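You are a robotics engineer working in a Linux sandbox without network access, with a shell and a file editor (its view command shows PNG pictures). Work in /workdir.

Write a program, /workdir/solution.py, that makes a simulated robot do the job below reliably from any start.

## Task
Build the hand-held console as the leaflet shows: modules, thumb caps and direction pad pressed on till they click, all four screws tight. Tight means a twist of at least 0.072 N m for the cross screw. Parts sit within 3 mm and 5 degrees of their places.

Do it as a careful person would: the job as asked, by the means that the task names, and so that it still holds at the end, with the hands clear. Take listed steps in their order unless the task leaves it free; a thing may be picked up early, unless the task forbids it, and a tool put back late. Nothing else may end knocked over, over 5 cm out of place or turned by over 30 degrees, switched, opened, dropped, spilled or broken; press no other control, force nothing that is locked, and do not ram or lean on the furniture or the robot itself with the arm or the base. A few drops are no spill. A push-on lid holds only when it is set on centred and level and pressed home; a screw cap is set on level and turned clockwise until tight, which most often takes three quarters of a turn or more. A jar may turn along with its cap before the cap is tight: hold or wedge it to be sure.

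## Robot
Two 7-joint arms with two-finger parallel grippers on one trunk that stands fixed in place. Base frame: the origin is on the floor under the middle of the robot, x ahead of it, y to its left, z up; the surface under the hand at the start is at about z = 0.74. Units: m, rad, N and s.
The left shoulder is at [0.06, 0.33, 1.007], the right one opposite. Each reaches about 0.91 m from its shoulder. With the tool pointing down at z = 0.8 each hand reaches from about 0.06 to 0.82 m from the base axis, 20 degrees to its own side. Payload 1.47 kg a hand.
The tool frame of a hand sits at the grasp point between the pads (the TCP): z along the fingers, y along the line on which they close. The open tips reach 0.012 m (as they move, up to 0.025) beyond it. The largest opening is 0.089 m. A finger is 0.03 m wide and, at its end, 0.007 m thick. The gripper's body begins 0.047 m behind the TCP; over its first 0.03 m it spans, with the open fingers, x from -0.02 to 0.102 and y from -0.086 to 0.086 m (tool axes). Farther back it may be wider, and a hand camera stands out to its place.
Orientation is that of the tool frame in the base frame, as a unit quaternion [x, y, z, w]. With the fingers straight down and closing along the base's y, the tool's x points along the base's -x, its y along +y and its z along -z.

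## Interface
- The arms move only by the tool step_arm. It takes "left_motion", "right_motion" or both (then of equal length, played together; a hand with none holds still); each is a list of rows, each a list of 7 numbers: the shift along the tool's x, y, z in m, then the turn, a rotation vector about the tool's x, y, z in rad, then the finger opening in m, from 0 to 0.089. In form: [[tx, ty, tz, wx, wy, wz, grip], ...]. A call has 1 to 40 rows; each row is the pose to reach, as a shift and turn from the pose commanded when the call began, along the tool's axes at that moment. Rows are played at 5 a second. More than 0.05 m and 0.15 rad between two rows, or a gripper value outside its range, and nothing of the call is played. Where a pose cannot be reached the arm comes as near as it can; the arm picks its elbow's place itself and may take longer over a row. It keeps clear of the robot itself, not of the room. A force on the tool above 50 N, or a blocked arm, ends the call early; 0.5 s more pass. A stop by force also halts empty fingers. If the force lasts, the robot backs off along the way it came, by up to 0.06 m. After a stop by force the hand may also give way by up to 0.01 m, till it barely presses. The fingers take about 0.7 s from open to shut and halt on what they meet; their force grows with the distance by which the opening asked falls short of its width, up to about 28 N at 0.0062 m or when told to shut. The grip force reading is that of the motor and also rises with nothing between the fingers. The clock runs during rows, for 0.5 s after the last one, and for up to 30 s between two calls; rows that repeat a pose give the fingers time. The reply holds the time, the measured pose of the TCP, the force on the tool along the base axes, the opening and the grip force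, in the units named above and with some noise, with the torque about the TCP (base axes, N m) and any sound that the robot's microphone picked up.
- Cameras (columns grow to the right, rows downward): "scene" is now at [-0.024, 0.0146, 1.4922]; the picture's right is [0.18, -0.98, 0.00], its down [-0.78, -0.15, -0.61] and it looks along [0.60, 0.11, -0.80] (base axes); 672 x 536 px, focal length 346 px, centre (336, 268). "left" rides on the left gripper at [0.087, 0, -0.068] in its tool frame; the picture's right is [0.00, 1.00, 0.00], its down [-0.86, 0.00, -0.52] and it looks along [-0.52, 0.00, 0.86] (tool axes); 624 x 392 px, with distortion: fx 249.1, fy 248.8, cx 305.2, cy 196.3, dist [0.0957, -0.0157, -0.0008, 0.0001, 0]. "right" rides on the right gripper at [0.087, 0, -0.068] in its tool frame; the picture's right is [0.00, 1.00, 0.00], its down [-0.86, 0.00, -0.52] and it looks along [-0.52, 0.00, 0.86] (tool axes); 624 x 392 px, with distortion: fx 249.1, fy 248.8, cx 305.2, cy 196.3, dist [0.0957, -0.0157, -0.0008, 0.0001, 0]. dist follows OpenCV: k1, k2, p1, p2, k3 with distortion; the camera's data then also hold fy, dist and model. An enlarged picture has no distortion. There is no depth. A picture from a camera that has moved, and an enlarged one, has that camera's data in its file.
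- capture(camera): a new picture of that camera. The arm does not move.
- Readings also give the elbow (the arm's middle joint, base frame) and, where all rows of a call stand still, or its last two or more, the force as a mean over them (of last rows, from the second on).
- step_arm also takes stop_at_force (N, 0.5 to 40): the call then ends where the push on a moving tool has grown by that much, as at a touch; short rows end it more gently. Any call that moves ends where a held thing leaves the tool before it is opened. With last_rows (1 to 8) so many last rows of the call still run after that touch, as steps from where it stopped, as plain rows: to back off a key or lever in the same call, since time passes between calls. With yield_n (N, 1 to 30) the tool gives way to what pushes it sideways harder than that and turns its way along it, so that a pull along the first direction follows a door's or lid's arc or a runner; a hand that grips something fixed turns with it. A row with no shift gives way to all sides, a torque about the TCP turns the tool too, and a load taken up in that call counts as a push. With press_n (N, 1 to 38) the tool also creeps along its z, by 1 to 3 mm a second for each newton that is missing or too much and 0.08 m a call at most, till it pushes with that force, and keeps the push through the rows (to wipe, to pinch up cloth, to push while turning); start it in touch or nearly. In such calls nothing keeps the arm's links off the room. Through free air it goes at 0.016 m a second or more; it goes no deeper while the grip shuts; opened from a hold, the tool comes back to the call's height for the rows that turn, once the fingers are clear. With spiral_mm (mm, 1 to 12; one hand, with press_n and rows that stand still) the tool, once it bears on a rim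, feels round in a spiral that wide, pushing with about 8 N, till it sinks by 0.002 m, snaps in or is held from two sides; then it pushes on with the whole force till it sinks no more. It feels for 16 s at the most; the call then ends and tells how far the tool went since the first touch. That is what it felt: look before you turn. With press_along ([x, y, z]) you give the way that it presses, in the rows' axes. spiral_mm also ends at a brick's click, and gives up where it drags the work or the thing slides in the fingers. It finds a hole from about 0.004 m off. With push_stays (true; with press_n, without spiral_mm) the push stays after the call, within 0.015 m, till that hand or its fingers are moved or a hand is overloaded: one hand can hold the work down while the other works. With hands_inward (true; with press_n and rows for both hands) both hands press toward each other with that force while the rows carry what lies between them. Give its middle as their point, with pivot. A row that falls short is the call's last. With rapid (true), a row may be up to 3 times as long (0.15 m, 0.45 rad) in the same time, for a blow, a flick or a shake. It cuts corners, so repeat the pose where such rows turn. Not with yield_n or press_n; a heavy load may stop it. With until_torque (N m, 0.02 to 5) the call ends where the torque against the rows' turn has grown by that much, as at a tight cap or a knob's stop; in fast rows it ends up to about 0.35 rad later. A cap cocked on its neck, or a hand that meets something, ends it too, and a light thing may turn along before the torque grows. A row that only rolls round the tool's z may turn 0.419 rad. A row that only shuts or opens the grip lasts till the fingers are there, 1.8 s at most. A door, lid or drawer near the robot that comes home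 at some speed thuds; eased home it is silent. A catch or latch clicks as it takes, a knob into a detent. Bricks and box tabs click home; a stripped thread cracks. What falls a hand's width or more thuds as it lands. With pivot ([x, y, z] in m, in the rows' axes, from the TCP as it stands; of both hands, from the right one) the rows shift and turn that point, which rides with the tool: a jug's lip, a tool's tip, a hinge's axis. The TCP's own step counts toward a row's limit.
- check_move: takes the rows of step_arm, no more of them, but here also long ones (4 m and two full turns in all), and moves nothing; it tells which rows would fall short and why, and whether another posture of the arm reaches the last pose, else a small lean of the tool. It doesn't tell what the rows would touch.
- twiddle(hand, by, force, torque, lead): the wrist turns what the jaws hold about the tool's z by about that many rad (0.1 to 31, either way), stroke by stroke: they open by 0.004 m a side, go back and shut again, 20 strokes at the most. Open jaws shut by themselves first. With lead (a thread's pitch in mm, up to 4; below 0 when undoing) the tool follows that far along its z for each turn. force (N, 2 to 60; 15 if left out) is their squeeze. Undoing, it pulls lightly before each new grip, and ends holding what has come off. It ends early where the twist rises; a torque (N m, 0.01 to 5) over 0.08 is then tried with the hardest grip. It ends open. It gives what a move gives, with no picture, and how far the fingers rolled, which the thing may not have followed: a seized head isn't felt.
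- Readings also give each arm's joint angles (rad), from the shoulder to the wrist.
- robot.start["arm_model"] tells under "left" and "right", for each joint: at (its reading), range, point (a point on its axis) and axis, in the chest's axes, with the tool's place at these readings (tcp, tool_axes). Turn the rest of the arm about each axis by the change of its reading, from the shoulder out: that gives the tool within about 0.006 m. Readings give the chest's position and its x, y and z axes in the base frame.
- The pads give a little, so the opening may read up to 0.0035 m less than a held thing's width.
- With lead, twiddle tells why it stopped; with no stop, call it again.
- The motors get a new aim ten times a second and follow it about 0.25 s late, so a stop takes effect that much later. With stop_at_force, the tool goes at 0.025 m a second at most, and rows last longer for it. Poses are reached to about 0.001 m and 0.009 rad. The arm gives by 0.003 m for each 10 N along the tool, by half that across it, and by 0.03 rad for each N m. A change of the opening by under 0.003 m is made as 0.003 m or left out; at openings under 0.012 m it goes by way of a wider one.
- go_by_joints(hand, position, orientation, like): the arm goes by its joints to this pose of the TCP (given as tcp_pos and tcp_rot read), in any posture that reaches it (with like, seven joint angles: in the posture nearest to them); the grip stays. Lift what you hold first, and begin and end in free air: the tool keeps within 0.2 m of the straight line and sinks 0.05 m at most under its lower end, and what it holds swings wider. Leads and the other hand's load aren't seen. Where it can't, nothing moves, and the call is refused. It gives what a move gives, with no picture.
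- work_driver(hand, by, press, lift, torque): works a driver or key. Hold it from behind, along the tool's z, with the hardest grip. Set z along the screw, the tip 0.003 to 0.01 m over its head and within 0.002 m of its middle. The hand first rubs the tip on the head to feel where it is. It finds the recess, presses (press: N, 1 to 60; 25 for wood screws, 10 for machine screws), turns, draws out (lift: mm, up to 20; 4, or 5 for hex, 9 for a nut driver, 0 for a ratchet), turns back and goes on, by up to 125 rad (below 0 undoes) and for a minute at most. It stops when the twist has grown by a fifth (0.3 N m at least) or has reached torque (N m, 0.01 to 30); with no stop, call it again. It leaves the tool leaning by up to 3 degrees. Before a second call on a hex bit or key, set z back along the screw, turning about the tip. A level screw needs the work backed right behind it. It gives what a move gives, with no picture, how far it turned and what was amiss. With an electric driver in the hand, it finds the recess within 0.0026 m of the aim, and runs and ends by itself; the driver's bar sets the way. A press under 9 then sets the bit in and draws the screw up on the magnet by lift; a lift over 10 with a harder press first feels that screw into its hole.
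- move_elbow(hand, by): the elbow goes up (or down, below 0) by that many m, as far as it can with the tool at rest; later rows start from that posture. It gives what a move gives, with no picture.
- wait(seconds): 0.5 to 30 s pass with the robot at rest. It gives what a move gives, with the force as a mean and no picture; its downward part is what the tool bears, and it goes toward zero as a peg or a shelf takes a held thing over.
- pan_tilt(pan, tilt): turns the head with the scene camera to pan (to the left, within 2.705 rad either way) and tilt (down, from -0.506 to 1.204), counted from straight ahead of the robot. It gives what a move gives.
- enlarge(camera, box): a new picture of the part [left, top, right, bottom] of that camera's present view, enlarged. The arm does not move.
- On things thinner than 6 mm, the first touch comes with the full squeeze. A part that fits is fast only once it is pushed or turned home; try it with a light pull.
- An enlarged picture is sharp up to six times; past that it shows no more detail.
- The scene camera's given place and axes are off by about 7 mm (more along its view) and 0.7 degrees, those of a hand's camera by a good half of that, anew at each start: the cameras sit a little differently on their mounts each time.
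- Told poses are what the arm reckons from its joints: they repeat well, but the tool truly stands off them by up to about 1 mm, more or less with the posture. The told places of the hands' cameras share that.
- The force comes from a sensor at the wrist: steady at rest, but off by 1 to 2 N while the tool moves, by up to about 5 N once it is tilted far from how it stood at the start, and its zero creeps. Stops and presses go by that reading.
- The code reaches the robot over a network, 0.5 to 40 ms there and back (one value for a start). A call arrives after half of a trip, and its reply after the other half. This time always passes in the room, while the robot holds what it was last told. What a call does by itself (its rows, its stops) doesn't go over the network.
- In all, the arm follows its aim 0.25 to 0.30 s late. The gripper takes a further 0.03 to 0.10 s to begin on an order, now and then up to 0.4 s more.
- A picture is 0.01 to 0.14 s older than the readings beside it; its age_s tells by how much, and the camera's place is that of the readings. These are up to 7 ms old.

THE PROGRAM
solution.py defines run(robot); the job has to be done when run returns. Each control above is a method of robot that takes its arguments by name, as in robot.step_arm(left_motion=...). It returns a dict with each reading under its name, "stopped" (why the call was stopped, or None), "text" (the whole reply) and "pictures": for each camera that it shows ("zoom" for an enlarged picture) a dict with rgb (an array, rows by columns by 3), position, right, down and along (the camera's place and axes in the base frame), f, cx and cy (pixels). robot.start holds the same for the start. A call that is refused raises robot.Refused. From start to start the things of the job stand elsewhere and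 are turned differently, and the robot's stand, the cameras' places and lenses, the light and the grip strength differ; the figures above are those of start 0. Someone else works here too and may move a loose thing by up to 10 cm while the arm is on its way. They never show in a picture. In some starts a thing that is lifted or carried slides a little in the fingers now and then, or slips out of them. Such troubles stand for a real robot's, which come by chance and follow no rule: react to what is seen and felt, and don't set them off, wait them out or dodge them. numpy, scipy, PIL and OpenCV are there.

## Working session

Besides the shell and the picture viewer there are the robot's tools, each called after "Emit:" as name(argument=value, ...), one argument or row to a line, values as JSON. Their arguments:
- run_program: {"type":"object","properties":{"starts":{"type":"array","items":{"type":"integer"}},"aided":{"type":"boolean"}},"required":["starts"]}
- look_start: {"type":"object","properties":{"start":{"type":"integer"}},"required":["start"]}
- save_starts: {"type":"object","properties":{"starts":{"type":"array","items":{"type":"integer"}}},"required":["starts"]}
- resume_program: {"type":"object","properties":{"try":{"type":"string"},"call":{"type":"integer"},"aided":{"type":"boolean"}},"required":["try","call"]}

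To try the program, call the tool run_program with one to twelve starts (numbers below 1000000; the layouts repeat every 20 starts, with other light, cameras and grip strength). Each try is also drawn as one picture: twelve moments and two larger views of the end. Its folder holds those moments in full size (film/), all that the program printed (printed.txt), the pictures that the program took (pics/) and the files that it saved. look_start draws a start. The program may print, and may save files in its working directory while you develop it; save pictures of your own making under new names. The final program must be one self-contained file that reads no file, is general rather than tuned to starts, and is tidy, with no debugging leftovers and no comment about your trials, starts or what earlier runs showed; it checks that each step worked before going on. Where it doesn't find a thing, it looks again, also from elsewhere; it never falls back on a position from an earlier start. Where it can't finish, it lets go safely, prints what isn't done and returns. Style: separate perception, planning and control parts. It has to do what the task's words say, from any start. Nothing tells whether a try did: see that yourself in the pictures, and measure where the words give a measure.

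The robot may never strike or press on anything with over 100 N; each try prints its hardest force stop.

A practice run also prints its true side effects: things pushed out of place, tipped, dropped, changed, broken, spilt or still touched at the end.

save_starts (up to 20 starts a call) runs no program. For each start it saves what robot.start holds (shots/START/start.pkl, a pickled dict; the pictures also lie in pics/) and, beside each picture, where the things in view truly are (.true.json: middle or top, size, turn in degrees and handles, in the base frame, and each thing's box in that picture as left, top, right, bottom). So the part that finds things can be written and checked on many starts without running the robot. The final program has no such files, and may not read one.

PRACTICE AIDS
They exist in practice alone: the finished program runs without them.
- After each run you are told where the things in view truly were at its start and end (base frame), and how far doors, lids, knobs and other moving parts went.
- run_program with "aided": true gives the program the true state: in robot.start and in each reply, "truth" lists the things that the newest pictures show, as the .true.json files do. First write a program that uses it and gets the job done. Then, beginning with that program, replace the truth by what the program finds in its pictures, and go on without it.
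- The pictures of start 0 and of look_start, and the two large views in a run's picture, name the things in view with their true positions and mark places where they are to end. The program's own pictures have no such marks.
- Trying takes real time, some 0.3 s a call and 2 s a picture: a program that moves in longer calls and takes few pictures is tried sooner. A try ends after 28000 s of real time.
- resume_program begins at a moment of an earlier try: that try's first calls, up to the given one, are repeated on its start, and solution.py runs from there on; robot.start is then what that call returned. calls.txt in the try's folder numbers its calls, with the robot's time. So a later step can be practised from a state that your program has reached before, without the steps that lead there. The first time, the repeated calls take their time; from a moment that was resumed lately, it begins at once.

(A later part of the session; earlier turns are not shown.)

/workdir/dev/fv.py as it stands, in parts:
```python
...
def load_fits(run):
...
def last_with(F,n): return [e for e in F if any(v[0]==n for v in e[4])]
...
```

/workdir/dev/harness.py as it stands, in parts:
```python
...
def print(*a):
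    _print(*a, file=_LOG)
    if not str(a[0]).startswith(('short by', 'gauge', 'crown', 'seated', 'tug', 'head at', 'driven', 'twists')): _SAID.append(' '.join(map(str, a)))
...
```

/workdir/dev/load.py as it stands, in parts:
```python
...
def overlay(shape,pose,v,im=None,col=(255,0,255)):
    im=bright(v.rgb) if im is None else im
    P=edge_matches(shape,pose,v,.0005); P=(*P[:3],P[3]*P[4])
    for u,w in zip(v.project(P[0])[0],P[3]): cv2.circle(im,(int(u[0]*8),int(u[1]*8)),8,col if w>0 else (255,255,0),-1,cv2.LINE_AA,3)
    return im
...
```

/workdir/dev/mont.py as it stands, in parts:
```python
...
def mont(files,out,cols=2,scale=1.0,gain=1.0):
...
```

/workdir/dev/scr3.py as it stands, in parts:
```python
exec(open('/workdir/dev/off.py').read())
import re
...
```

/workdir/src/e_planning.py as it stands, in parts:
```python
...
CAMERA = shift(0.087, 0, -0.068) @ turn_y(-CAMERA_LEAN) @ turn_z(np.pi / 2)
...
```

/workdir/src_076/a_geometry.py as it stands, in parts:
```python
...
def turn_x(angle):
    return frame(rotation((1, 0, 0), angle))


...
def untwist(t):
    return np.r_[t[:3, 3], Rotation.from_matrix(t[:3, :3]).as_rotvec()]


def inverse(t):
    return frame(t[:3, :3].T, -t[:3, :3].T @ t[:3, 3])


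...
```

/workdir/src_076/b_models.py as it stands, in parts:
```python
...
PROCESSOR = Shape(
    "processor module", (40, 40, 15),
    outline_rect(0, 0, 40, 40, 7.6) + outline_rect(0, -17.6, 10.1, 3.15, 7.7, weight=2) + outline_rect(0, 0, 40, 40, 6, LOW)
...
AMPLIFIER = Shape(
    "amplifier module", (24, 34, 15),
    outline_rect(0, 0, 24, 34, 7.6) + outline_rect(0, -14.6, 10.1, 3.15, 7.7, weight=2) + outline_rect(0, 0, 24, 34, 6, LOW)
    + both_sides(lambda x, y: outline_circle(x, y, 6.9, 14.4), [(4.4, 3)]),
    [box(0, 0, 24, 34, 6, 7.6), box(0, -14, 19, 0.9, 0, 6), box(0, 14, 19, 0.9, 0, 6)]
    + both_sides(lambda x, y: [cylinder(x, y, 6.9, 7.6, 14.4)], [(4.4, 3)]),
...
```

```bash
cd /workdir && grep -h "short by" runs/07[136]_start1*/log.txt | wc -l; for r in runs/07[136]_start1*; do echo -n "$(basename $r): "; ./sm $(basename $r) 60 | grep "amplifier\|processor" | sed 's/[0-9]*:T [0-9]* //; s/amplifier module/A/; s/processor module/P/; s/;ck [0-9]*//' | cut -c1-130 | tr '\n' ' '; echo; done
```

```text
620
071_start100: A;sb 0.24;seat -0.16 -0.06 -0.09 0.96 P;sb 5.46;sb 0.16;seat -0.25 -0.01 0.41 0.87 
071_start101: A;sb 0.36;seat -0.31 -0.06 0.07 0.96 P;sb -0.2;seat -0.53 -0.05 0.27 0.98 
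071_start102: A;441:!no amplifier module is to be seen;sb 0.9;seat -0.11 0. 0.23 0.98 P;540:!the processor module slipped out of the fingers;sb 0.5;seat -0.45 -0.02 0.26 0.82 
071_start103: A;sb 6.32;sb 0.42;seat 0.04 -0.02 0.63 0.98 P;sb 6.59;sb 0.69;seat -0.39 0.03 0.89 0.98 
071_start104: A;sb 5.06;sb 2.16;seat 0.15 0.07 0.02 1.0 P;sb 5.49;sb 2.39;seat -0.07 -0.52 -0.38 0.98 
071_start105: A;sb 5.28;sb 4.38;sb 4.18;seat -0.21 0.04 0.13 0.98 P;sb 5.39;sb 0.29;seat -0.3 0.09 0.56 0.91 
071_start106: A;sb 0.07;seat -0.31 -0.07 0.06 0.97 P;sb 0.38;seat -0.43 -0.06 -0.08 0.94 
071_start107: A;sb 3.79;sb -0.31;seat -0.17 0.01 0.49 0.99 P;sb -0.13;seat -0.74 -0.06 0.25 0.76 
071_start108: A;sb 5.29;sb 1.99;seat -0.16 0. 0.11 0.93 P;sb 0.25;seat -0.39 -0.01 -0.1 0.95 
071_start109: A;sb 0.39;seat -0.41 0.02 -0.33 0.72 P;sb -0.22;seat -0.29 0.04 0.16 0.97 
071_start110: A;sb -0.26;seat -0.3 -0.02 0.07 0.97 P;416:!the processor module is no longer where it was;sb -0.05;seat -0.44 -0.05 -0.25 0.97 
071_start111: A;sb 0.4;seat -0.64 0.09 0.49 0.95 P;sb 0.44;seat -0.35 0.14 -0.23 0.84 
073_start112: A;sb 5.32;sb 0.52;seat 0.09 -0.02 0.83 0.78 P;sb 5.28;sb 0.68;seat -0.34 -0.11 0.64 0.92 
073_start113: A;sb 5.25;sb 2.35;seat -0.27 -0. 0.34 0.96 P;sb 0.05;seat -0.3 -0.08 0.43 0.89 
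073_start114: A;sb 5.35;sb 0.45;seat -0.31 -0.16 0.56 0.98 P;sb 5.75;sb 0.95;seat -0.6 -0.03 -0.07 0.83 
073_start115: A;sb 0.07;seat -0.31 0.12 0.04 0.83 P;sb 4.16;sb 0.26;seat -0.65 -0.08 -0.03 0.72 
073_start116: A;sb -0.23;seat -0.07 -0.02 -0.17 0.98 P;sb -0.4;seat -0.27 -0.03 -0.11 0.93 
073_start117: A;sb 4.01;sb -0.09;seat -0.13 -0.04 0.49 0.99 P;sb 4.82;sb 0.92;seat -0.48 0.08 0.1 0.78 
073_start118: A;sb 0.25;seat -0.23 -0.05 0.02 0.93 P;sb 0.1;seat -0.41 -0.12 0.31 0.94 
073_start119: A;sb 4.31;sb -0.09;seat -0.31 -0.06 0.18 0.97 P;sb 0.07;seat -0.79 0.14 -0.29 0.72 
073_start120: A;sb 0.12;seat -0.04 -0.09 -0.21 0.89 P;sb 5.0;sb 0.5;seat -0.46 -0.1 0.57 0.93 
073_start121: A;390:!the amplifier module is no longer where it was;sb 0.12;seat -0.34 -0.06 0.17 0.98 P;sb 0.32;seat -0.49 -0.03 0.18 0.99 
073_start122: A;sb 2.65;seat -0.03 0.01 0.1 0.99 P;sb 5.42;sb 0.62;seat -0.37 0.03 0.44 0.97 
073_start123: A;sb 5.59;sb 2.39;seat -0.1 0.32 -0.16 0.74 P;sb 5.34;sb 0.94;seat -0.59 0.03 0.75 0.82 
076_start124: A;sb -0.33;seat -0.35 0.03 0.04 1.0 P;sb 0.44;seat -0.89 -0. 0.43 0.86 
076_start125: A;sb -0.25;seat -0.18 -0.01 0.42 0.97 P;sb 5.49;sb -0.71;sb -0.36;seat -0.27 0.03 -0.09 0.93 
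076_start126: A;sb 4.53;sb 1.73;seat -0.16 -0.08 0.06 0.96 P;504:!the processor module is no longer where it was;sb -0.05;seat -0.46 -0.04 -0.16 0.95 
076_start127: A;544:!the fingers met something beside the amplifier module;sb 0.07;seat -0.01 0.03 0.1 0.97 P;sb 0.74;seat -0.43 0.04 0.29 0.95 
076_start128: A;sb 0.91;seat -0.23 -0.05 0.07 0.94 P;sb 0.28;seat -0.33 -0. 0.34 0.92 
076_start129: A;sb -0.3;seat -0.28 -0.16 -0.32 0.83 P;sb 0.27;seat -0.28 0.19 0.07 0.87 
076_start130: A;sb 0.13;seat -0.17 -0.08 -0.03 0.99 P;sb 0.17;seat -0.72 -0. 0.09 0.68 
076_start131: A;sb 4.33;sb 1.53;seat -0.18 0.12 -0.05 0.93 P;sb 0.25;seat -0.06 0.23 -0.09 0.92;501:crown -1.4229358687423144 
076_start132: A;sb 2.89;seat -0.18 0. 0.48 0.94 P;sb 2.74;seat -0.58 0.01 0.37 0.97 
076_start133: A;sb 5.17;sb 4.97;487:!the console is no longer where it was;563:!the console is no longer where it was;626:!the console is no lon 
076_start134: A;sb 4.41;sb -0.59;seat -0.26 -0.12 0.93 0.98 P;sb 0.42;seat -0.26 -0.02 0.47 0.95 
076_start135: A;sb -0.06;seat -0.21 0.02 -0.05 0.97 P;sb 0.23;seat -0.29 -0.01 -0.27 0.97 
```

```bash
cd /workdir && sed -n 151,213p src/b_models.py; python3 dev/fv.py 076_start133 390 391 414 415 2>&1 | tail -3; grep -n "true\|amplifier\|board" runs/076_start133/printed.txt | tail -8 | cut -c1-220; ls runs/076_start133 | head -30
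```

```text
BOARD = Shape(
    "main board", (204, 64, 32),
    outline_rect(0, 0, 204, 64.1, 1.5)
    + both_sides(lambda x, y: outline_circle(x, y, 4.5, 1.7, weight=2), [(64, 0)])
    + outline_rect(-23.75, 17, 37.2, 4.9, 8.6) + outline_rect(-23.75, -17, 37.2, 4.9, 8.6)
    + outline_rect(33.15, 14, 21.9, 4.9, 8.6) + outline_rect(33.15, -14, 21.9, 4.9, 8.6)
    + outline_rect(7.95, 0, 13.9, 25.8, 11.1)
    + both_sides(lambda x, y: outline_rect(x, y, 15.9, 15.7, 13.6), [(86, 19)])
    + outline_circle(-86, -16, 18.1, 10.1) + outline_circle(-86, -16, 10, 22.1)
    + outline_circle(86, -16, 28.6, 1.7, OUTWARD)
    + [point for x, y in BUTTONS for point in outline_circle(x, y, 8.5, 32.1)],
    [box(0, 0, 204, 64, 0, 1.6), box(7.95, 0, 14, 26, 1.6, 11), cylinder(86, -16, 28.6, 1.6, 28),
     cylinder(-86, -16, 18, 1.6, 10), cylinder(-86, -16, 10, 1.6, 22)]
    + [box(x, side * y, length, 4.9, 1.6, 8.6) for x, y, length in ((-23.75, 17, 37.2), (33.15, 14, 21.9))
       for side in (-1, 1)]
    + [cylinder(x, y, 8.5, 28, 32) for x, y in BUTTONS]
    + both_sides(lambda x, y: [box(x, y, 16, 16, 1.6, 13.6), cylinder(x, y, 4, 13, 31)], [(86, 19)])
    + [box(x, y, 9, 9, 1.6, 24.5) for x, y in SCREEN_POSTS],
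    tint="green", rests=(14, 0))

FRONT = Shape(
    "front shell", (240, 110, 28),
    outline_rect(0, 0, 240.2, 109.9, 28) + cutout(outline_rect, 0, 4, 94.2, 54.1)
    + both_sides(lambda x, y: cutout(outline_circle, x, y, 31), [(86, -12)])
    + both_sides(lambda x, y: cutout(outline_circle, x, y, 21.7), [(86, 23)])
    + both_sides(lambda x, y: outline_circle(x, y, 5.5, 28.2, weight=2), CORNERS),
    [box(0, -39, 240, 32, 0, 28), box(0, 43, 240, 24, 0, 28), box(-83.5, 0, 73, 110, 0, 28),
     box(83.5, 0, 73, 110, 0, 28)],
    tint="teal", hides_edges=False)

SCREEN = Shape(
    "screen", (100, 58, 6),
    outline_rect(0, 0, 99.2, 57.4, 6.1) + outline_rect(0, 0, 99.8, 58, 0, OUTWARD, 0.5),
    [box(0, 0, 100, 58, 0, 6)], period=np.pi, tint="dark", rests=(14, 0))

BATTERY = Shape(
    "battery", (60, 36, 9.4),
    outline_rect(0, 0, 58, 34.8, 9.4) + outline_rect(0, 0, 59.9, 36, 0, OUTWARD, 0.5)
    + outline_line((-21.6, -17), (-21.6, 17), 9.4, weight=0.5) + outline_rect(0, 0, 59.9, 36, 0, LOW),
    [box(0, 0, 60, 36, 0, 9)], tint="yellow")

SPEAKER = Turned(
    "speaker", (28, 28, 8.6),
    outline_circle(0, 0, 27.9, 8.6) + outline_circle(0, 0, 24.8, 8.6, weight=0.5) + outline_circle(0, 0, 27.9, 0.8, LOW),
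    [[(1, 14), (8, 14)]], 3.5, [cylinder(0, 0, 28, 0, 8.6)], tint="dark")

PROCESSOR = Shape(
    "processor module", (40, 40, 15),
    outline_rect(0, 0, 40, 40, 7.6) + outline_rect(0, -17.6, 10.1, 3.15, 7.7, weight=2) + outline_rect(0, 0, 40, 40, 6, LOW)
    + [point for fin in np.linspace(-9.475, 9.475, 6) for x in (fin - 0.525, fin + 0.525)
       for point in outline_line((x, -10), (x, 10), 14.6, weight=0.3)],
    [box(0, 0, 40, 40, 6, 7.6), box(0, 0, 20, 20, 7.6, 14.6), box(0, -17, 35, 0.9, 0, 6), box(0, 17, 35, 0.9, 0, 6)],
    tint="blue")

AMPLIFIER = Shape(
    "amplifier module", (24, 34, 15),
    outline_rect(0, 0, 24, 34, 7.6) + outline_rect(0, -14.6, 10.1, 3.15, 7.7, weight=2) + outline_rect(0, 0, 24, 34, 6, LOW)
    + both_sides(lambda x, y: outline_circle(x, y, 6.9, 14.4), [(4.4, 3)]),
    [box(0, 0, 24, 34, 6, 7.6), box(0, -14, 19, 0.9, 0, 6), box(0, 14, 19, 0.9, 0, 6)]
    + both_sides(lambda x, y: [cylinder(x, y, 6.9, 7.6, 14.4)], [(4.4, 3)]),
    tint="red")

CAP = Turned(
6:setback: the fingers met something beside the amplifier module
7:setback: the fingers met something beside the amplifier module
10:FAILED fit the amplifier module
calls.txt
ck_0.pkl
ck_1.pkl
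ck_2.pkl
ck_3.pkl
ck_4.pkl
film
film.png
fits.pkl
log.txt
pics
printed.txt
solution.py
```

View /workdir/pics/m.png

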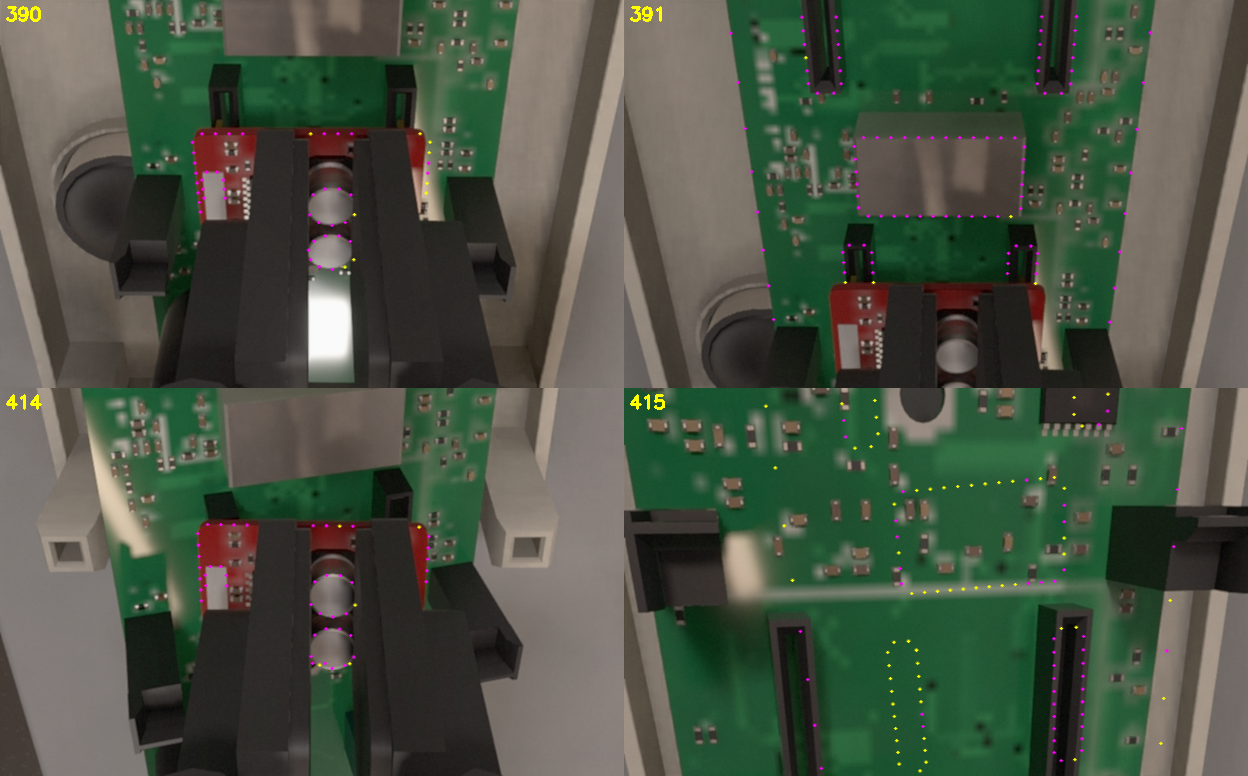

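```bash
cd /workdir && for r in runs/07[136]_start1*; do echo -n "$(basename $r): "; grep -m2 "held_fit amplifier" $r/log.txt | sed 's/.*) q/q/; s/  */ /g' | tr '\n' ' '; awk '/TASK 5/,/TASK 6/' $r/log.txt | grep "short by" | tr '\n' ' ' | sed 's/short by//g' | cut -c1-30; echo; done | grep -v '^$'; grep -n "def held_fit" -A22 src/d_survey.py
```

```text
071_start100: q0.82 s42 moved [ 1.02 -0.09 0.3 -6.9 -5.07 -16.07] q0.92 s49 moved [-0.4 -0.13 0.45 2.74 -0.24 3.71]  0.24 
071_start101: q0.81 s42 moved [ 0.14 0.27 0.29 -0.19 7.21 -4.19] q0.92 s48 moved [-0.09 -0.24 0.33 -3.12 -8.42 -3.21]  0.36 
071_start102: q0.77 s44 moved [ 0.25 -1.07 0.11 -13.61 7.28 -2.11] q0.79 s44 moved [-0.24 0.54 0.18 19.27 4.72 10.33]  0.9 
071_start103: q0.96 s53 moved [ 0.52 -0.08 0.37 4.2 -4.01 10.15] q0.94 s51 moved [-0.17 0.1 0.24 2.27 -1.85 0.3 ]  6.32  0.42 
071_start104: q0.92 s47 moved [ 0.49 -0.05 0.3 -7.45 7.53 4.55] q0.94 s48 moved [-0.04 -0.07 -0.07 -2.15 8.97 -8.13]  5.06  2.16 
071_start105: q0.73 s53 moved [ 2.79 -0.35 0.24 4.86 8.58 -2.02] q0.76 s56 moved [-0.22 0.09 0.35 0.89 0.16 4.78]  5.28  4.38  4.18 
071_start106: q0.90 s47 moved [ -0.06 -0.07 0.34 1.87 -0.52 -11.91] q0.90 s47 moved [ 0.12 -0.01 -0.02 0.03 -4.76 -0.64]  0.07 
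071_start107: q0.98 s51 moved [ 0.76 -0.13 0.28 -8.68 -3.05 -6.32] q1.00 s52 moved [-0.26 -0.1 0.15 -2.75 4.63 0.01]  3.79  -0.31 
071_start108: q0.98 s61 moved [ 0.63 -0.27 0.33 0.09 -10.48 7.4 ] q0.98 s59 moved [-0.17 0.14 0.26 3.68 -6.74 0.21]  5.29  1.99 
071_start109: q0.93 s53 moved [ 0.24 -0.24 0.29 1.52 4. 3.53] q0.95 s52 moved [-0.08 0.33 0.15 11.18 -7.51 4.87]  0.39 
071_start110: q0.91 s48 moved [ 0.35 -0.07 0.4 -3.71 -0.71 -9.98] q0.95 s53 moved [-0.21 -0.01 0.31 3.03 -5.21 5.94]  -0.26 
071_start111: q0.83 s44 moved [ 0.19 0.1 0.31 -3.84 -4.19 1.19] q0.96 s49 moved [-0.32 -0.15 0.3 -0.2 0.07 1.88]  0.4 
073_start112: q0.87 s45 moved [ 0.4 0.12 0.3 -3.18 6.06 -6.11] q0.90 s47 moved [-0.23 -0.11 0.22 -0.95 2.2 -2.35]  5.32  0.52 
073_start113: q0.93 s79 moved [ -0.09 -0.09 -0.05 -9.98 -1.56 -11.8 ] q0.86 s48 moved [ 0.74 0.34 0.11 4.53 -1.83 -0.36]  5.25  2.35 
073_start114: q0.92 s46 moved [ -0.01 -0.21 0.06 -10.4 -4.55 -2.9 ] q0.94 s47 moved [ 0. -0.21 -0.02 -5.94 -2.29 -5.22]  5.35  0.45 
073_start115: q0.87 s55 moved [ 0.64 0.11 0.46 15.36 3.76 5.77] q0.93 s57 moved [-0.27 0.19 0.38 4.47 -2.72 1.59]  0.07 
073_start116: q0.96 s54 moved [-0.33 0.08 0.37 7.67 3.96 10.33] q0.95 s54 moved [ 0.02 0.03 0.14 0.73 -9.7 4.09]  -0.23 
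073_start117: q0.84 s78 moved [-0.05 0.21 0.07 -8.63 5.16 -9. ] q0.89 s42 moved [ 0.57 0.45 0.24 5.5 -7. -4.9 ]  4.01  -0.09 
073_start118: q0.77 s44 moved [ 1.02 -0.12 0.22 1. -4.8 -8.3 ] q0.93 s53 moved [-0.55 0.01 0.56 6.4 2.9 -2.32]  0.25 
073_start119: q0.94 s50 moved [ 0.74 -0.05 0.28 -5.86 -5.54 -2.62] q0.94 s51 moved [-0.15 0.01 0.19 4. -1.11 1.83]  4.31  -0.09 
073_start120: q0.92 s46 moved [ 0.49 -0.06 0.38 -9.66 -1.41 -12.72] q0.90 s46 moved [-0.2 -0.11 0.3 -0. -3.3 -0.12]  0.12 
073_start121: q0.90 s47 moved [ 0.44 0.2 0.35 5.94 3.48 -5.86] q0.85 s44 moved [-0.08 0.03 0.24 3.39 -9. -0.59]  0.12 
073_start122: q0.90 s52 moved [ 0.39 0.24 0.41 17.66 -0.65 4.17] q0.95 s55 moved [-0.2 0.08 0.35 0.09 -5.08 0.49]  2.65 
073_start123: q0.91 s52 moved [ 0.99 -0.19 0.35 6.14 -4.42 2.86] q0.96 s55 moved [-0.34 0.15 0.44 -0.36 -3. -1.62]  5.59  2.39 
076_start124: q0.92 s47 moved [-0.63 -0.15 0.17 -6.92 -4.43 -0.52] q0.92 s47 moved [-0.03 0.06 0.07 3.26 -1.07 -4.29]  -0.33 
076_start125: q0.96 s52 moved [ 0.44 0.09 0.36 -3.57 2.19 -3.71] q0.93 s51 moved [-0.01 -0.21 0.13 -4.48 -6.49 -1.89]  -0.25 
076_start126: q0.91 s51 moved [ 1.1 -0.28 0.39 -9.45 0.27 -7.06] q0.96 s55 moved [-0.16 -0.07 0.22 1.08 -2.8 -0.34]  4.53  1.73 
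076_start127: q0.98 s61 moved [ 0.53 0.24 0.32 21.32 -4.75 4.84] q0.97 s60 moved [-0.37 -0.06 0.37 -4.45 1.6 3.51]  0.07 
076_start128: q0.81 s42 moved [ 0.42 0.5 0.06 4.77 12.72 0.4 ] q0.86 s44 moved [-0.07 -0.03 0.19 5.83 -4.96 3.14]  0.91 
076_start129: q0.88 s46 moved [-0.71 0.16 0.15 2.12 2.16 5.85] q0.98 s50 moved [-0.05 0.26 0.14 9.33 -4.73 6.44]  -0.3 
076_start130: q0.84 s43 moved [ 1.15 0.25 0.18 -3.58 2.12 -9.81] q0.92 s48 moved [-0.36 -0.28 0.35 -5.7 0.17 -6.17]  0.13 
076_start131: q0.86 s48 moved [ 0.27 -0.11 0.15 -0.81 -2.24 -3.57] q0.93 s52 moved [-0.02 -0.11 0.02 -2.69 -4.75 3.08]  4.33  1.53 
076_start132: q0.90 s43 moved [-0.63 0.03 -0.11 0.27 -0.32 5.95] q0.88 s43 moved [-0.06 0.22 -0.1 9.3 5.76 11.16]  2.89 
076_start133: q0.79 s46 moved [ 2.25 -0.13 0.28 -15.48 -5.61 -3.11] q0.84 s49 moved [ -0.24 -0.13 0.31 -1.96 8.37 -12.05]  5.17  4.97 
076_start134: q0.91 s49 moved [ 0.35 0.11 1.78 -1.97 -33.08 8.32] q0.94 s51 moved [-0.1 0.03 -0.12 1.97 10.65 -4.42]  4.41  -0.59 
076_start135: q0.95 s53 moved [-0. 0.15 0.35 7.37 4.98 7.45] q0.93 s52 moved [-0.42 0.07 0.31 -1.32 0.75 -4.44]  -0.06 
226:def held_fit(shape, hold, tool, views):
227-    """Fits a part that is held about as `hold` says; it may have slid or swung between the pads.
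228-
229-    A screw is too small to show how far off it is, so it is taken to lie as deep in the fingers as before.
230-    """
231-    def best_of(held, moves, depth, lean, reach):
232-        spread = [0.002, 0.002, depth, lean, lean, 1e-4 if shape.period == 0 else 0.05]
233-        reaches = [r * MM for r in (4, 2.5, 1.5, 0.8, 0.5, 0.3) if r <= reach]
234-        return max((fit(shape, tool @ move @ held, views, spread, reaches) for move in moves), key=lambda r: r.quality)
235-    shape, own = shape.body, shape.own
236-    large = shape in (BACK, BOARD, SCREEN, FRONT)
237-    enough, gain, depth, reach = (0.85, 0.02, 3 * MM, 4) if large else (0.72, 0.08, 1.5 * MM, 2.5)
238-    pads = shift(z=0.02)
239-    nudges = [shift(x * MM, y * MM) for x, y in ((0, 0), (1.2, 0), (-1.2, 0), (0, 0.8), (0, -0.8))]
240-    swings = [turn_y(pitch) for pitch in (0, 0.1, -0.1)]
241-    swings += [turn(angle) for turn in (turn_x, turn_y) for angle in (0.045, -0.045) if large]
242-    slides = [shift(x * MM, 0, z * MM) @ pads @ swing @ inverse(pads)
243-              for x in (0, 3, -3, 6, -6) for z in (0, 3) for swing in swings]
244-    held = hold @ own
245-    best = best_of(held, nudges, 0.4 * MM, 0.03, 2.5)
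246-    while best.quality < enough:
247-        result = best_of(held, slides, depth, 0.06, reach)
248-        if result.quality < best.quality + gain:
```

```bash
cd /workdir && for r in 071_start105 076_start131 076_start124; do n=$(grep -n "> lower .* amplifier" runs/$r/log.txt | head -1 | cut -d: -f1); ./ln $r $n $((n+22)) 200 | cut -c1-200; echo; done; grep -h "^tug" runs/07[136]_start1*/log.txt | cut -c1-10 | tr '\n' ' '
```

```text
> lower right amplifier module (447.8 112.1 788.2 yaw -4.9 tilt 179.3) [537s]
 #356 t432 step r 2x[0 0.] p [447.8 110.8 800.2] F [-0.3 0.3 0.3] M [-40. -60. 0.] w6.8 g28 
 #357 t433 step r 2x[0.35 -0.08 2.45 -2.48 -2.69 -7.17 0.] sf6 p [448.9 111.3 798.4] F [-0.7 0.3 1.3] M [-20. -50. 0.] w6.8 g28 
 #358 t435 step r 19x[0.09 -0.09 10.98 0. 0. 0. 0.] sf3.0 p [449. 111.2 798.4] F [-0.5 0.6 0.8] M [-50. -100. 0.] w6.8 g28 STOP4
 #359 t436 step r 7x[0 0.] {pn18, 'yield_n': 1} p [452.7 111.7 794.1] F [-1.2 -2.8 18.2] M [-80. 140. 0.] w6.8 g28 
 #360 t438 step r 5x[0 0.] {pn15, 'yield_n': 1} p [452.7 111.7 794.1] F [0.2 -0.3 15.7] M [-20. 100. -10.] w6.8 g28 
 #361 t440 step r 5x[0 0.] {pn8, 'yield_n': 1} p [451.9 110.9 794.3] F [0.8 0.3 7.7] M [40. -10. 0.] w6.8 g28 
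 #362 t441 step r 5x[0 0.] {pn3, 'yield_n': 1} p [451.7 110.6 794.4] F [0.8 1. 3.] M [40. -90. -20.] w6.8 g28 
 #363 t443 step r 5x[0 0.] {pn1, 'yield_n': 1} p [451.1 109.9 794.2] F [0.3 0.5 0.9] M [10. -40. -10.] w6.8 g28 
 #364 t444 step r 2x[0 0.] p [451.1 110. 794.2] F [-0.1 0.3 0.7] M [-20. -40. 0.] w6.8 g28 
short by 5.28
 #365 t461 step r 7x[0 0.] {pn14, 'spiral_mm': 2.5} p [453.7 110.9 793.3] F [-0.7 1.9 8.] M [20. -20. 140.] w6.8 g28 the right tool went since the first touch: [0.0019, 0.0002, -0.0007] 
 #366 t462 step r 2x[0 0.] p [453.7 110.9 793.3] F [-0.9 1.9 8.1] M [0. -40. 110.] w6.8 g28 
short by 4.38
 #367 t479 step r 7x[0 0.] {pn14, 'spiral_mm': 2.5} p [456.5 110.5 793.1] F [0.3 2.1 7.3] M [-50. -80. -50.] w6.8 g28 the right tool went since the first touch: [0.0028, -0.0005, -0.0004] 
 #368 t480 step r 2x[0 0.] p [456.4 110.5 793.1] F [0. 1.9 7.6] M [-40. -70. -40.] w6.8 g28 
short by 4.18
 #369 t482 step r 7x[0 0.] {pn18, 'yield_n': 1} p [456.5 110.6 792.9] F [-0.1 1. 16.4] M [-20. -100. -60.] w6.8 g28 
 #370 t484 step r 7x[0 0.] {pn26, 'yield_n': 1} p [456.4 110.5 792.7] F [0.1 1.6 23.5] M [10. -120. -20.] w6.8 g28 
 #371 t486 step r 7x[0 0.] {pn34, 'yield_n': 1} p [455.1 110.6 787.5] F [0.2 1.2 31.9] M [-70. -80. 0.] w6.8 g28 heard: snap 
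 #372 t487 step r 5x[0 0.] {pn25, 'yield_n': 1} p [455.1 110.6 787.5] F [-0.4 0.3 27.3] M [-50. -110. -20.] w6.8 g28 
 #373 t489 step r 5x[0 0.] {pn15, 'yield_n': 1} p [454.4 109.8 787.7] F [-0.4 0.7 17.1] M [-110. -120. 0.] w6.8 g28 
 #374 t490 step r 5x[0 0.] {pn8, 'yield_n': 1} p [453.7 109. 787.8] F [0. 0.8 9.2] M [-50. -190. -30.] w6.8 g28 

> lower right amplifier module (312.5 -56.7 787.7 yaw 93.4 tilt 179.5) [421s]
 #335 t380 step r 2x[0 0.] p [313.1 -56. 799.9] F [-0.1 -0.4 -0.3] M [60. -10. -10.] w6.9 g28 
 #336 t381 step r 2x[0.13 0. 2.06 0.68 9.34 -0.62 0.] sf6 p [313.2 -55.7 797.7] F [-0.4 -0.7 -0.2] M [100. -50. 10.] w6.9 g28 
 #337 t383 step r 18x[-0.08 0.04 10.23 0. 0. 0. 0.] sf3.0 p [313.2 -55.6 795.] F [-0.2 -0.4 0.3] M [90. -50. -10.] w6.9 g28 STOP8
 #338 t385 step r 7x[0 0.] {pn18, 'yield_n': 1} p [314.4 -54.8 792.6] F [-1.8 -1.7 17.2] M [110. 0. -10.] w6.9 g28 
 #339 t387 step r 5x[0 0.] {pn15, 'yield_n': 1} p [314.3 -54.9 792.5] F [0.5 -0.6 14.3] M [130. -40. 0.] w6.9 g28 
 #340 t388 step r 5x[0 0.] {pn8, 'yield_n': 1} p [313.4 -55.3 792.5] F [0.1 0.8 6.9] M [120. -60. -20.] w6.9 g27 
 #341 t390 step r 5x[0 0.] {pn3, 'yield_n': 1} p [312.6 -56.2 792.7] F [-0.1 0.4 3.7] M [100. -60. 0.] w6.9 g28 
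 #342 t392 step r 5x[0 0.] {pn1, 'yield_n': 1} p [312.2 -56.7 793.2] F [-0.1 -0.2 0.7] M [70. -60. -20.] w6.9 g28 
 #343 t392 step r 2x[0 0.] p [312.5 -56.6 793.3] F [-0.5 -0.3 0.7] M [50. -90. -10.] w6.9 g28 
short by 4.33
 #344 t410 step r 7x[0 0.] {pn14, 'spiral_mm': 2.5} p [309. -55.7 790.5] F [1.7 -3.7 8.7] M [10. -80. 130.] w6.9 g28 the right tool went since the first touch: [-0.0037, 0.0007, -0.0023] 
 #345 t411 step r 2x[0 0.] p [308.9 -55.6 790.5] F [1.4 -3.6 9.1] M [0. -80. 90.] w6.9 g28 
short by 1.53
 #346 t413 step r 7x[0 0.] {pn18, 'yield_n': 1} p [309.3 -55.2 787.7] F [-1. -0.5 16.6] M [20. 10. 40.] w6.9 g28 heard: snap 
 #347 t414 step r 5x[0 0.] {pn15, 'yield_n': 1} p [309.3 -55.2 787.7] F [-0.7 -2.1 17.4] M [-20. 10. 60.] w6.9 g28 
 #348 t416 step r 5x[0 0.] {pn8, 'yield_n': 1} p [309. -55.6 787.7] F [0.5 -1.3 9.3] M [10. 20. 40.] w6.9 g28 
 #349 t417 step r 5x[0 0.] {pn3, 'yield_n': 1} p [308.1 -55.9 787.7] F [0. 0.3 3.2] M [80. 10. -20.] w6.9 g28 
 #350 t419 step r 5x[0 0.] {pn1, 'yield_n': 1} p [308. -56. 787.7] F [0.1 -0.6 0.4] M [90. -10. -10.] w6.9 g28 
 #351 t420 step r 2x[0 13.4] p [308.1 -56. 788.8] F [0.4 -0.7 2.6] M [100. -20. 0.] w13.2 g0 
 #352 t422 step r 5x[0. 0. -12. 0. 0. 0. 13.4] p [308.1 -56.6 799.9] F [-0.4 -0.8 -0.2] M [130. -60. -10.] w13.2 g0 
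 #353 t423 step r 3x[0.19 -0.35 -32.6 0. 0. 0. 13.4] p [307.7 -57.1 832.7] F [-0.2 -0.7 -0.3] M [110. -20. -10.] w13.2 g0 
 #354 t424 step r 1x[-0.38 -0.45 -15.19 -1.46 1.38 0.93 89.] p [307.5 -57. 847.5] F [-0.2 -0.6 -0.2] M [90. -30. -10.] w88.8 g0 

> lower right amplifier module (366.6 -125.7 788.3 yaw 32.1 tilt 179.3) [437s]
 #384 t443 step r 2x[0 0.] p [367.6 -125.8 800.2] F [0.6 -0.4 -0.3] M [60. 100. 0.] w6.7 g24 
 #385 t444 step r 2x[0.08 -0.12 2.2 -3.03 3.4 6.45 0.] sf6 p [367.6 -125.7 798.] F [0.6 -0.3 -0.1] M [50. 80. 0.] w6.7 g24 
 #386 t446 step r 17x[-0.08 0.09 9.77 0. 0. 0. 0.] sf3.0 p [367.9 -125.4 795.9] F [0.7 -0.4 0.4] M [80. 50. 0.] w6.7 g24 STOP8
 #387 t448 step r 7x[0 0.] {pn18, 'yield_n': 1} p [369.2 -124.5 789.4] F [-1.3 -0.7 16.] M [-10. 110. 0.] w6.7 g24 heard: snap 
 #388 t450 step r 5x[0 0.] {pn15, 'yield_n': 1} p [369.1 -124.5 789.4] F [0.7 -0.5 15.] M [10. 60. 20.] w6.7 g25 
 #389 t451 step r 5x[0 0.] {pn8, 'yield_n': 1} p [368.9 -124.6 789.4] F [-0.3 -1. 9.8] M [10. 60. 0.] w6.7 g24 
 #390 t453 step r 5x[0 0.] {pn3, 'yield_n': 1} p [367.4 -125.7 789.4] F [1.4 -1.1 4.5] M [20. 60. -10.] w6.7 g25 
 #391 t454 step r 5x[0 0.] {pn1, 'yield_n': 1} p [366.9 -125.8 789.4] F [0.8 0. -0.1] M [30. 20. -10.] w6.7 g24 
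 #392 t455 step r 2x[0 0.] p [366.9 -125.8 789.4] F [0.4 -0.2 -0.3] M [50. 10. -10.] w6.7 g24 
short by -0.33
 #393 t456 step r 2x[0 13.4] p [367. -125.7 789.6] F [0.6 -0.3 0.4] M [40. 60. -10.] w13.1 g0 
 #394 t458 step r 4x[-0. 0. -12. 0. 0. 0. 13.4] p [367. -125.9 801.1] F [0.2 -0.4 -0.3] M [60. 30. -10.] w13.1 g0 
 #395 t459 step r 3x[0.28 -0.27 -31.31 0. 0. 0. 13.4] p [366.7 -126.1 832.1] F [0.4 -0.3 0.] M [50. 40. 0.] w13.1 g0 
 #396 t460 step r 1x[-0.06 -0.09 -14.69 0.18 -0.64 0. 89.] p [367.2 -126.1 847.1] F [0.6 -0.2 -0.1] M [20. 90. 0.] w88.3 g0 
 #399 t462 step r 3x[-70.16 0.23 0.16 0.36 -0.2 2.32 89.] p [307.8 -163.5 845.7] F [0.6 -0.1 0.2] M [20. 80. 0.] w88.3 g0 
 track main board [397, 398, 400, 401] (390.8 -105.9 752.3 yaw -147.8 tilt 0.4) q0.84 s295 moved [1.32 -0.55 0.11 -3.4 5.47 0.9]
 seated_fit amplifier module [397, 398, 400, 401] (363.1 -123.5 755.0 yaw -147.9 tilt 0.6) q1.00 s431 moved [-0.35 0.03 0.04 0.3 -15.07 -1.68]
seated amplifier module [-0.35 0.03 0.04 0.3 -15.07 -1.68] 1.0
CHECKPOINT 5 call 401
TASK 6 fit the processor module
> install processor module [460s]
> bring processor module [460s]

tug -0.300 tug 0.0 tug -0.200 tug -0.399 tug 0.0999 tug 0.0 tug 0.1 tug 0.0 tug 0.1000 tug -0.3 tug -0.099 tug 0.0 tug 0.0 tug 0.1000 tug 0.5 tug 0.3 tug 0.0 tug 0.1999 tug 0.1999 tug -0.099 tug 0.0 tug 0.0 
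```

```bash
cd /workdir && cat dev/fv.py; cat dev/off.py; grep -n "held_fit amplifier" runs/071_start105/log.txt runs/076_start124/log.txt | cut -c1-150; sed -n 205,262p src/d_survey.py
```

```text
exec(open('/workdir/dev/load.py').read())
from PIL import Image
import os
SHAPES = {s.name + ('*' if s in (SCREW, DRIVER, BLADE) else ''): s for s in list(globals().values()) if isinstance(s, Shape)}
def load_fits(run):
    run=glob.glob(f'/workdir/runs/{run}*')[0]
    F=pickle.load(open(run+'/fits.pkl','rb'));files=sorted(glob.glob(run+'/pics/*.png'))
    index={}
    for f in files:
        j=json.load(open(f[:-4]+'.json'))
        j=j.get('camera',j) if isinstance(j.get('camera'),dict) else j
        index.setdefault((tuple(np.round(j['position'],4)),round(j['cx'],1),round(j['cy'],1)),[]).append(f)
    def views(entry):
        out=[]
        for n,p,m,c in entry[4]:
            fs=index[(tuple(np.round(p['position'],4)),round(p['cx'],1),round(p['cy'],1))]
            v=View(dict(p,rgb=np.array(Image.open(fs[-1]).convert('RGB'))),m,c);v.n=n;out.append(v)
        return out
    return F,views
def last_with(F,n): return [e for e in F if any(v[0]==n for v in e[4])]
if __name__=='__main__' and len(sys.argv)>2:
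    F,views=load_fits(sys.argv[1]);ims=[]
    for n in map(int,sys.argv[2:]):
        E=last_with(F,n);v=[v for v in views(E[-1]) if v.n==n][0];im=None
        for k,(name,e) in enumerate({e[1]:e for e in E}.items()):
            sh,X=SHAPES[name],e[2]
            if isinstance(sh,Lying): sh,X=sh.body,X@sh.own
            im=overlay(sh,X,v,im,[(255,0,255),(0,255,0),(0,128,255)][k%3])
        cv2.putText(im,str(n),(5,20),0,.6,(255,255,0),2);ims.append(im)
    mont(ims,'/workdir/pics/m.png',2 if len(ims)<5 else 3,1 if len(ims)<5 else .8)
# offline: shop = load_shop('058_start38', 3)
import sys; ARG=sys.argv[1:]; sys.argv=['x']; exec(open('/workdir/dev/fv.py').read())
def load_shop(run,k):
    class U(pickle.Unpickler):
        def persistent_load(s,p):
            return None if p[0]=='robot' else SHAPES[p[1]] if p[0]=='shape' else globals()[p[1]] if p[0]=='class' else Survey([View(x,*p[2:]) for x in p[1]],BENCH)
    shop=U(open(glob.glob(f'/workdir/runs/{run}*/ck_{k}.pkl')[0],'rb')).load()[1]; shop.lookout.room.survey=shop.lookout.survey
    return shop
runs/071_start105/log.txt:424:    held_fit amplifier module [348] (393.9 114.4 806.4 yaw -4.6 tilt 0.5) q0.73 s53  moved [ 2.79 -0.35  0.24  4.86  8.5
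runs/071_start105/log.txt:428:    held_fit amplifier module [353] (450.3 108.6 765.6 yaw -5.5 tilt 0.2) q0.76 s56  moved [-0.22  0.09  0.35  0.89  0.1
runs/076_start124/log.txt:449:    held_fit amplifier module [374] (314.4 -157.7 805.7 yaw -147.6 tilt 0.4) q0.92 s47  moved [-0.63 -0.15  0.17 -6.92 -
runs/076_start124/log.txt:453:    held_fit amplifier module [380] (364.3 -123.4 765.9 yaw -147.3 tilt 0.3) q0.92 s47  moved [-0.03  0.06  0.07  3.26 -
    """Fits a level part whose place is known to within `doubt` and whose turn is about known."""
    step = max(0.4 * MM, doubt / 12)
    swing = 0 if shape.period == 0 else min(0.3, doubt / shape.radius)
    yaws = yaw_of(pose) + np.linspace(-swing, swing, 2 * int(swing * shape.radius / (2 * step)) + 1)
    found = [entry for rise in rises
             for entry in search(shape, views, pose[:2, 3] - doubt, pose[:2, 3] + doubt, pose[2, 3] + rise, step, yaws, 2)]
    starts = [pose] + [start for _, start in sorted(found, key=lambda entry: -entry[0])[:3]]
    fits = [settle_fit(shape, start, views, 2 * step, blockers=blockers) for start in starts]
    return max(fits, key=lambda result: result.quality)


def best_turn(shape, pose, views, wide, doubt):
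    """The best fit among the turns at which the part looks nearly the same, with its rating.

    Colours are judged in the `wide` views, which also show the bench.
    """
    fits = [settle_fit(shape, turned, views, reach, leaning_of(shape))
            for turned in look_alikes(shape, pose) for reach in {doubt, max(doubt, 1.3 * MM)}]
    return max(((rate(shape, result, wide), result) for result in fits), key=lambda entry: entry[0])


def held_fit(shape, hold, tool, views):
    """Fits a part that is held about as `hold` says; it may have slid or swung between the pads.

    A screw is too small to show how far off it is, so it is taken to lie as deep in the fingers as before.
    """
    def best_of(held, moves, depth, lean, reach):
        spread = [0.002, 0.002, depth, lean, lean, 1e-4 if shape.period == 0 else 0.05]
        reaches = [r * MM for r in (4, 2.5, 1.5, 0.8, 0.5, 0.3) if r <= reach]
        return max((fit(shape, tool @ move @ held, views, spread, reaches) for move in moves), key=lambda r: r.quality)
    shape, own = shape.body, shape.own
    large = shape in (BACK, BOARD, SCREEN, FRONT)
    enough, gain, depth, reach = (0.85, 0.02, 3 * MM, 4) if large else (0.72, 0.08, 1.5 * MM, 2.5)
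    pads = shift(z=0.02)
    nudges = [shift(x * MM, y * MM) for x, y in ((0, 0), (1.2, 0), (-1.2, 0), (0, 0.8), (0, -0.8))]
    swings = [turn_y(pitch) for pitch in (0, 0.1, -0.1)]
    swings += [turn(angle) for turn in (turn_x, turn_y) for angle in (0.045, -0.045) if large]
    slides = [shift(x * MM, 0, z * MM) @ pads @ swing @ inverse(pads)
              for x in (0, 3, -3, 6, -6) for z in (0, 3) for swing in swings]
    held = hold @ own
    best = best_of(held, nudges, 0.4 * MM, 0.03, 2.5)
    while best.quality < enough:
        result = best_of(held, slides, depth, 0.06, reach)
        if result.quality < best.quality + gain:
            break
        best, held = result, inverse(tool) @ result.pose
    if shape is SCREW:
        sight = unit(best.pose[:3, 3] - views[0].eye)
        best.pose[:3, 3] -= sight * (tool[:3, 2] @ (best.pose - tool @ hold @ own)[:3, 3]) / (tool[:3, 2] @ sight)
    best.pose = best.pose @ inverse(own)
    return best


def seated_fit(shape, seat, views, blockers, slack):
    """Fits a part that ought to be in its seat, or up to `slack` over it; a screw may stand a little askew there."""
    leaning, swing = 0.08 if shape is SCREW else 0.03, 1e-4 if shape.period == 0 else 0.05
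    starts = ([shift(z=z) for z in np.arange(0, slack, 1.5 * MM)]
              + [shift(x * MM, y * MM) for x, y in ((1.5, 0), (-1.5, 0), (0, 1.5), (0, -1.5))])
```

```bash
cd /workdir && cat > /tmp/t1.py <<'E'
exec(open('/workdir/dev/off.py').read())
ims=[]
for run,n in (('076_start133',385),('076_start133',390),('071_start105',348),('076_start124',374)):
    F,views=load_fits(run)
    e=last_with(F,n)[-1]; v=views(e)[0]
    im=overlay(AMPLIFIER,e[2],v,None,(255,0,255)); cv2.putText(im,f'{run} {n}',(5,20),0,.6,(255,255,0),2); ims.append(im)
    tool=v.told@inverse(CAMERA)
    print(run,n,np.round(untwist(inverse(tool)@e[2]@turn_x(np.pi))*1e3,2), np.round((inverse(tool)@e[2])[:3,3]*1e3,2))
mont([cv2.resize(i[60:330,140:480],None,fx=2,fy=2,interpolation=cv2.INTER_CUBIC) for i in ims],'/workdir/pics/m.png',2,1)
E
python3 /tmp/t1.py
```

```text
076_start133 385 [   1.1    -2.63   33.02   -3.4    21.51 3140.78] [ 1.1  -2.63 33.02]
076_start133 390 [   1.11   -2.7    33.33    9.82   24.52 3128.76] [ 1.11 -2.7  33.33]
071_start105 348 [ 3.79  2.49 32.96  7.72 10.34 -2.13] [ 3.79  2.49 32.96]
076_start124 374 [   -1.01    -2.92    33.31    11.58   -15.85 -3139.02] [-1.01 -2.92 33.31]
```

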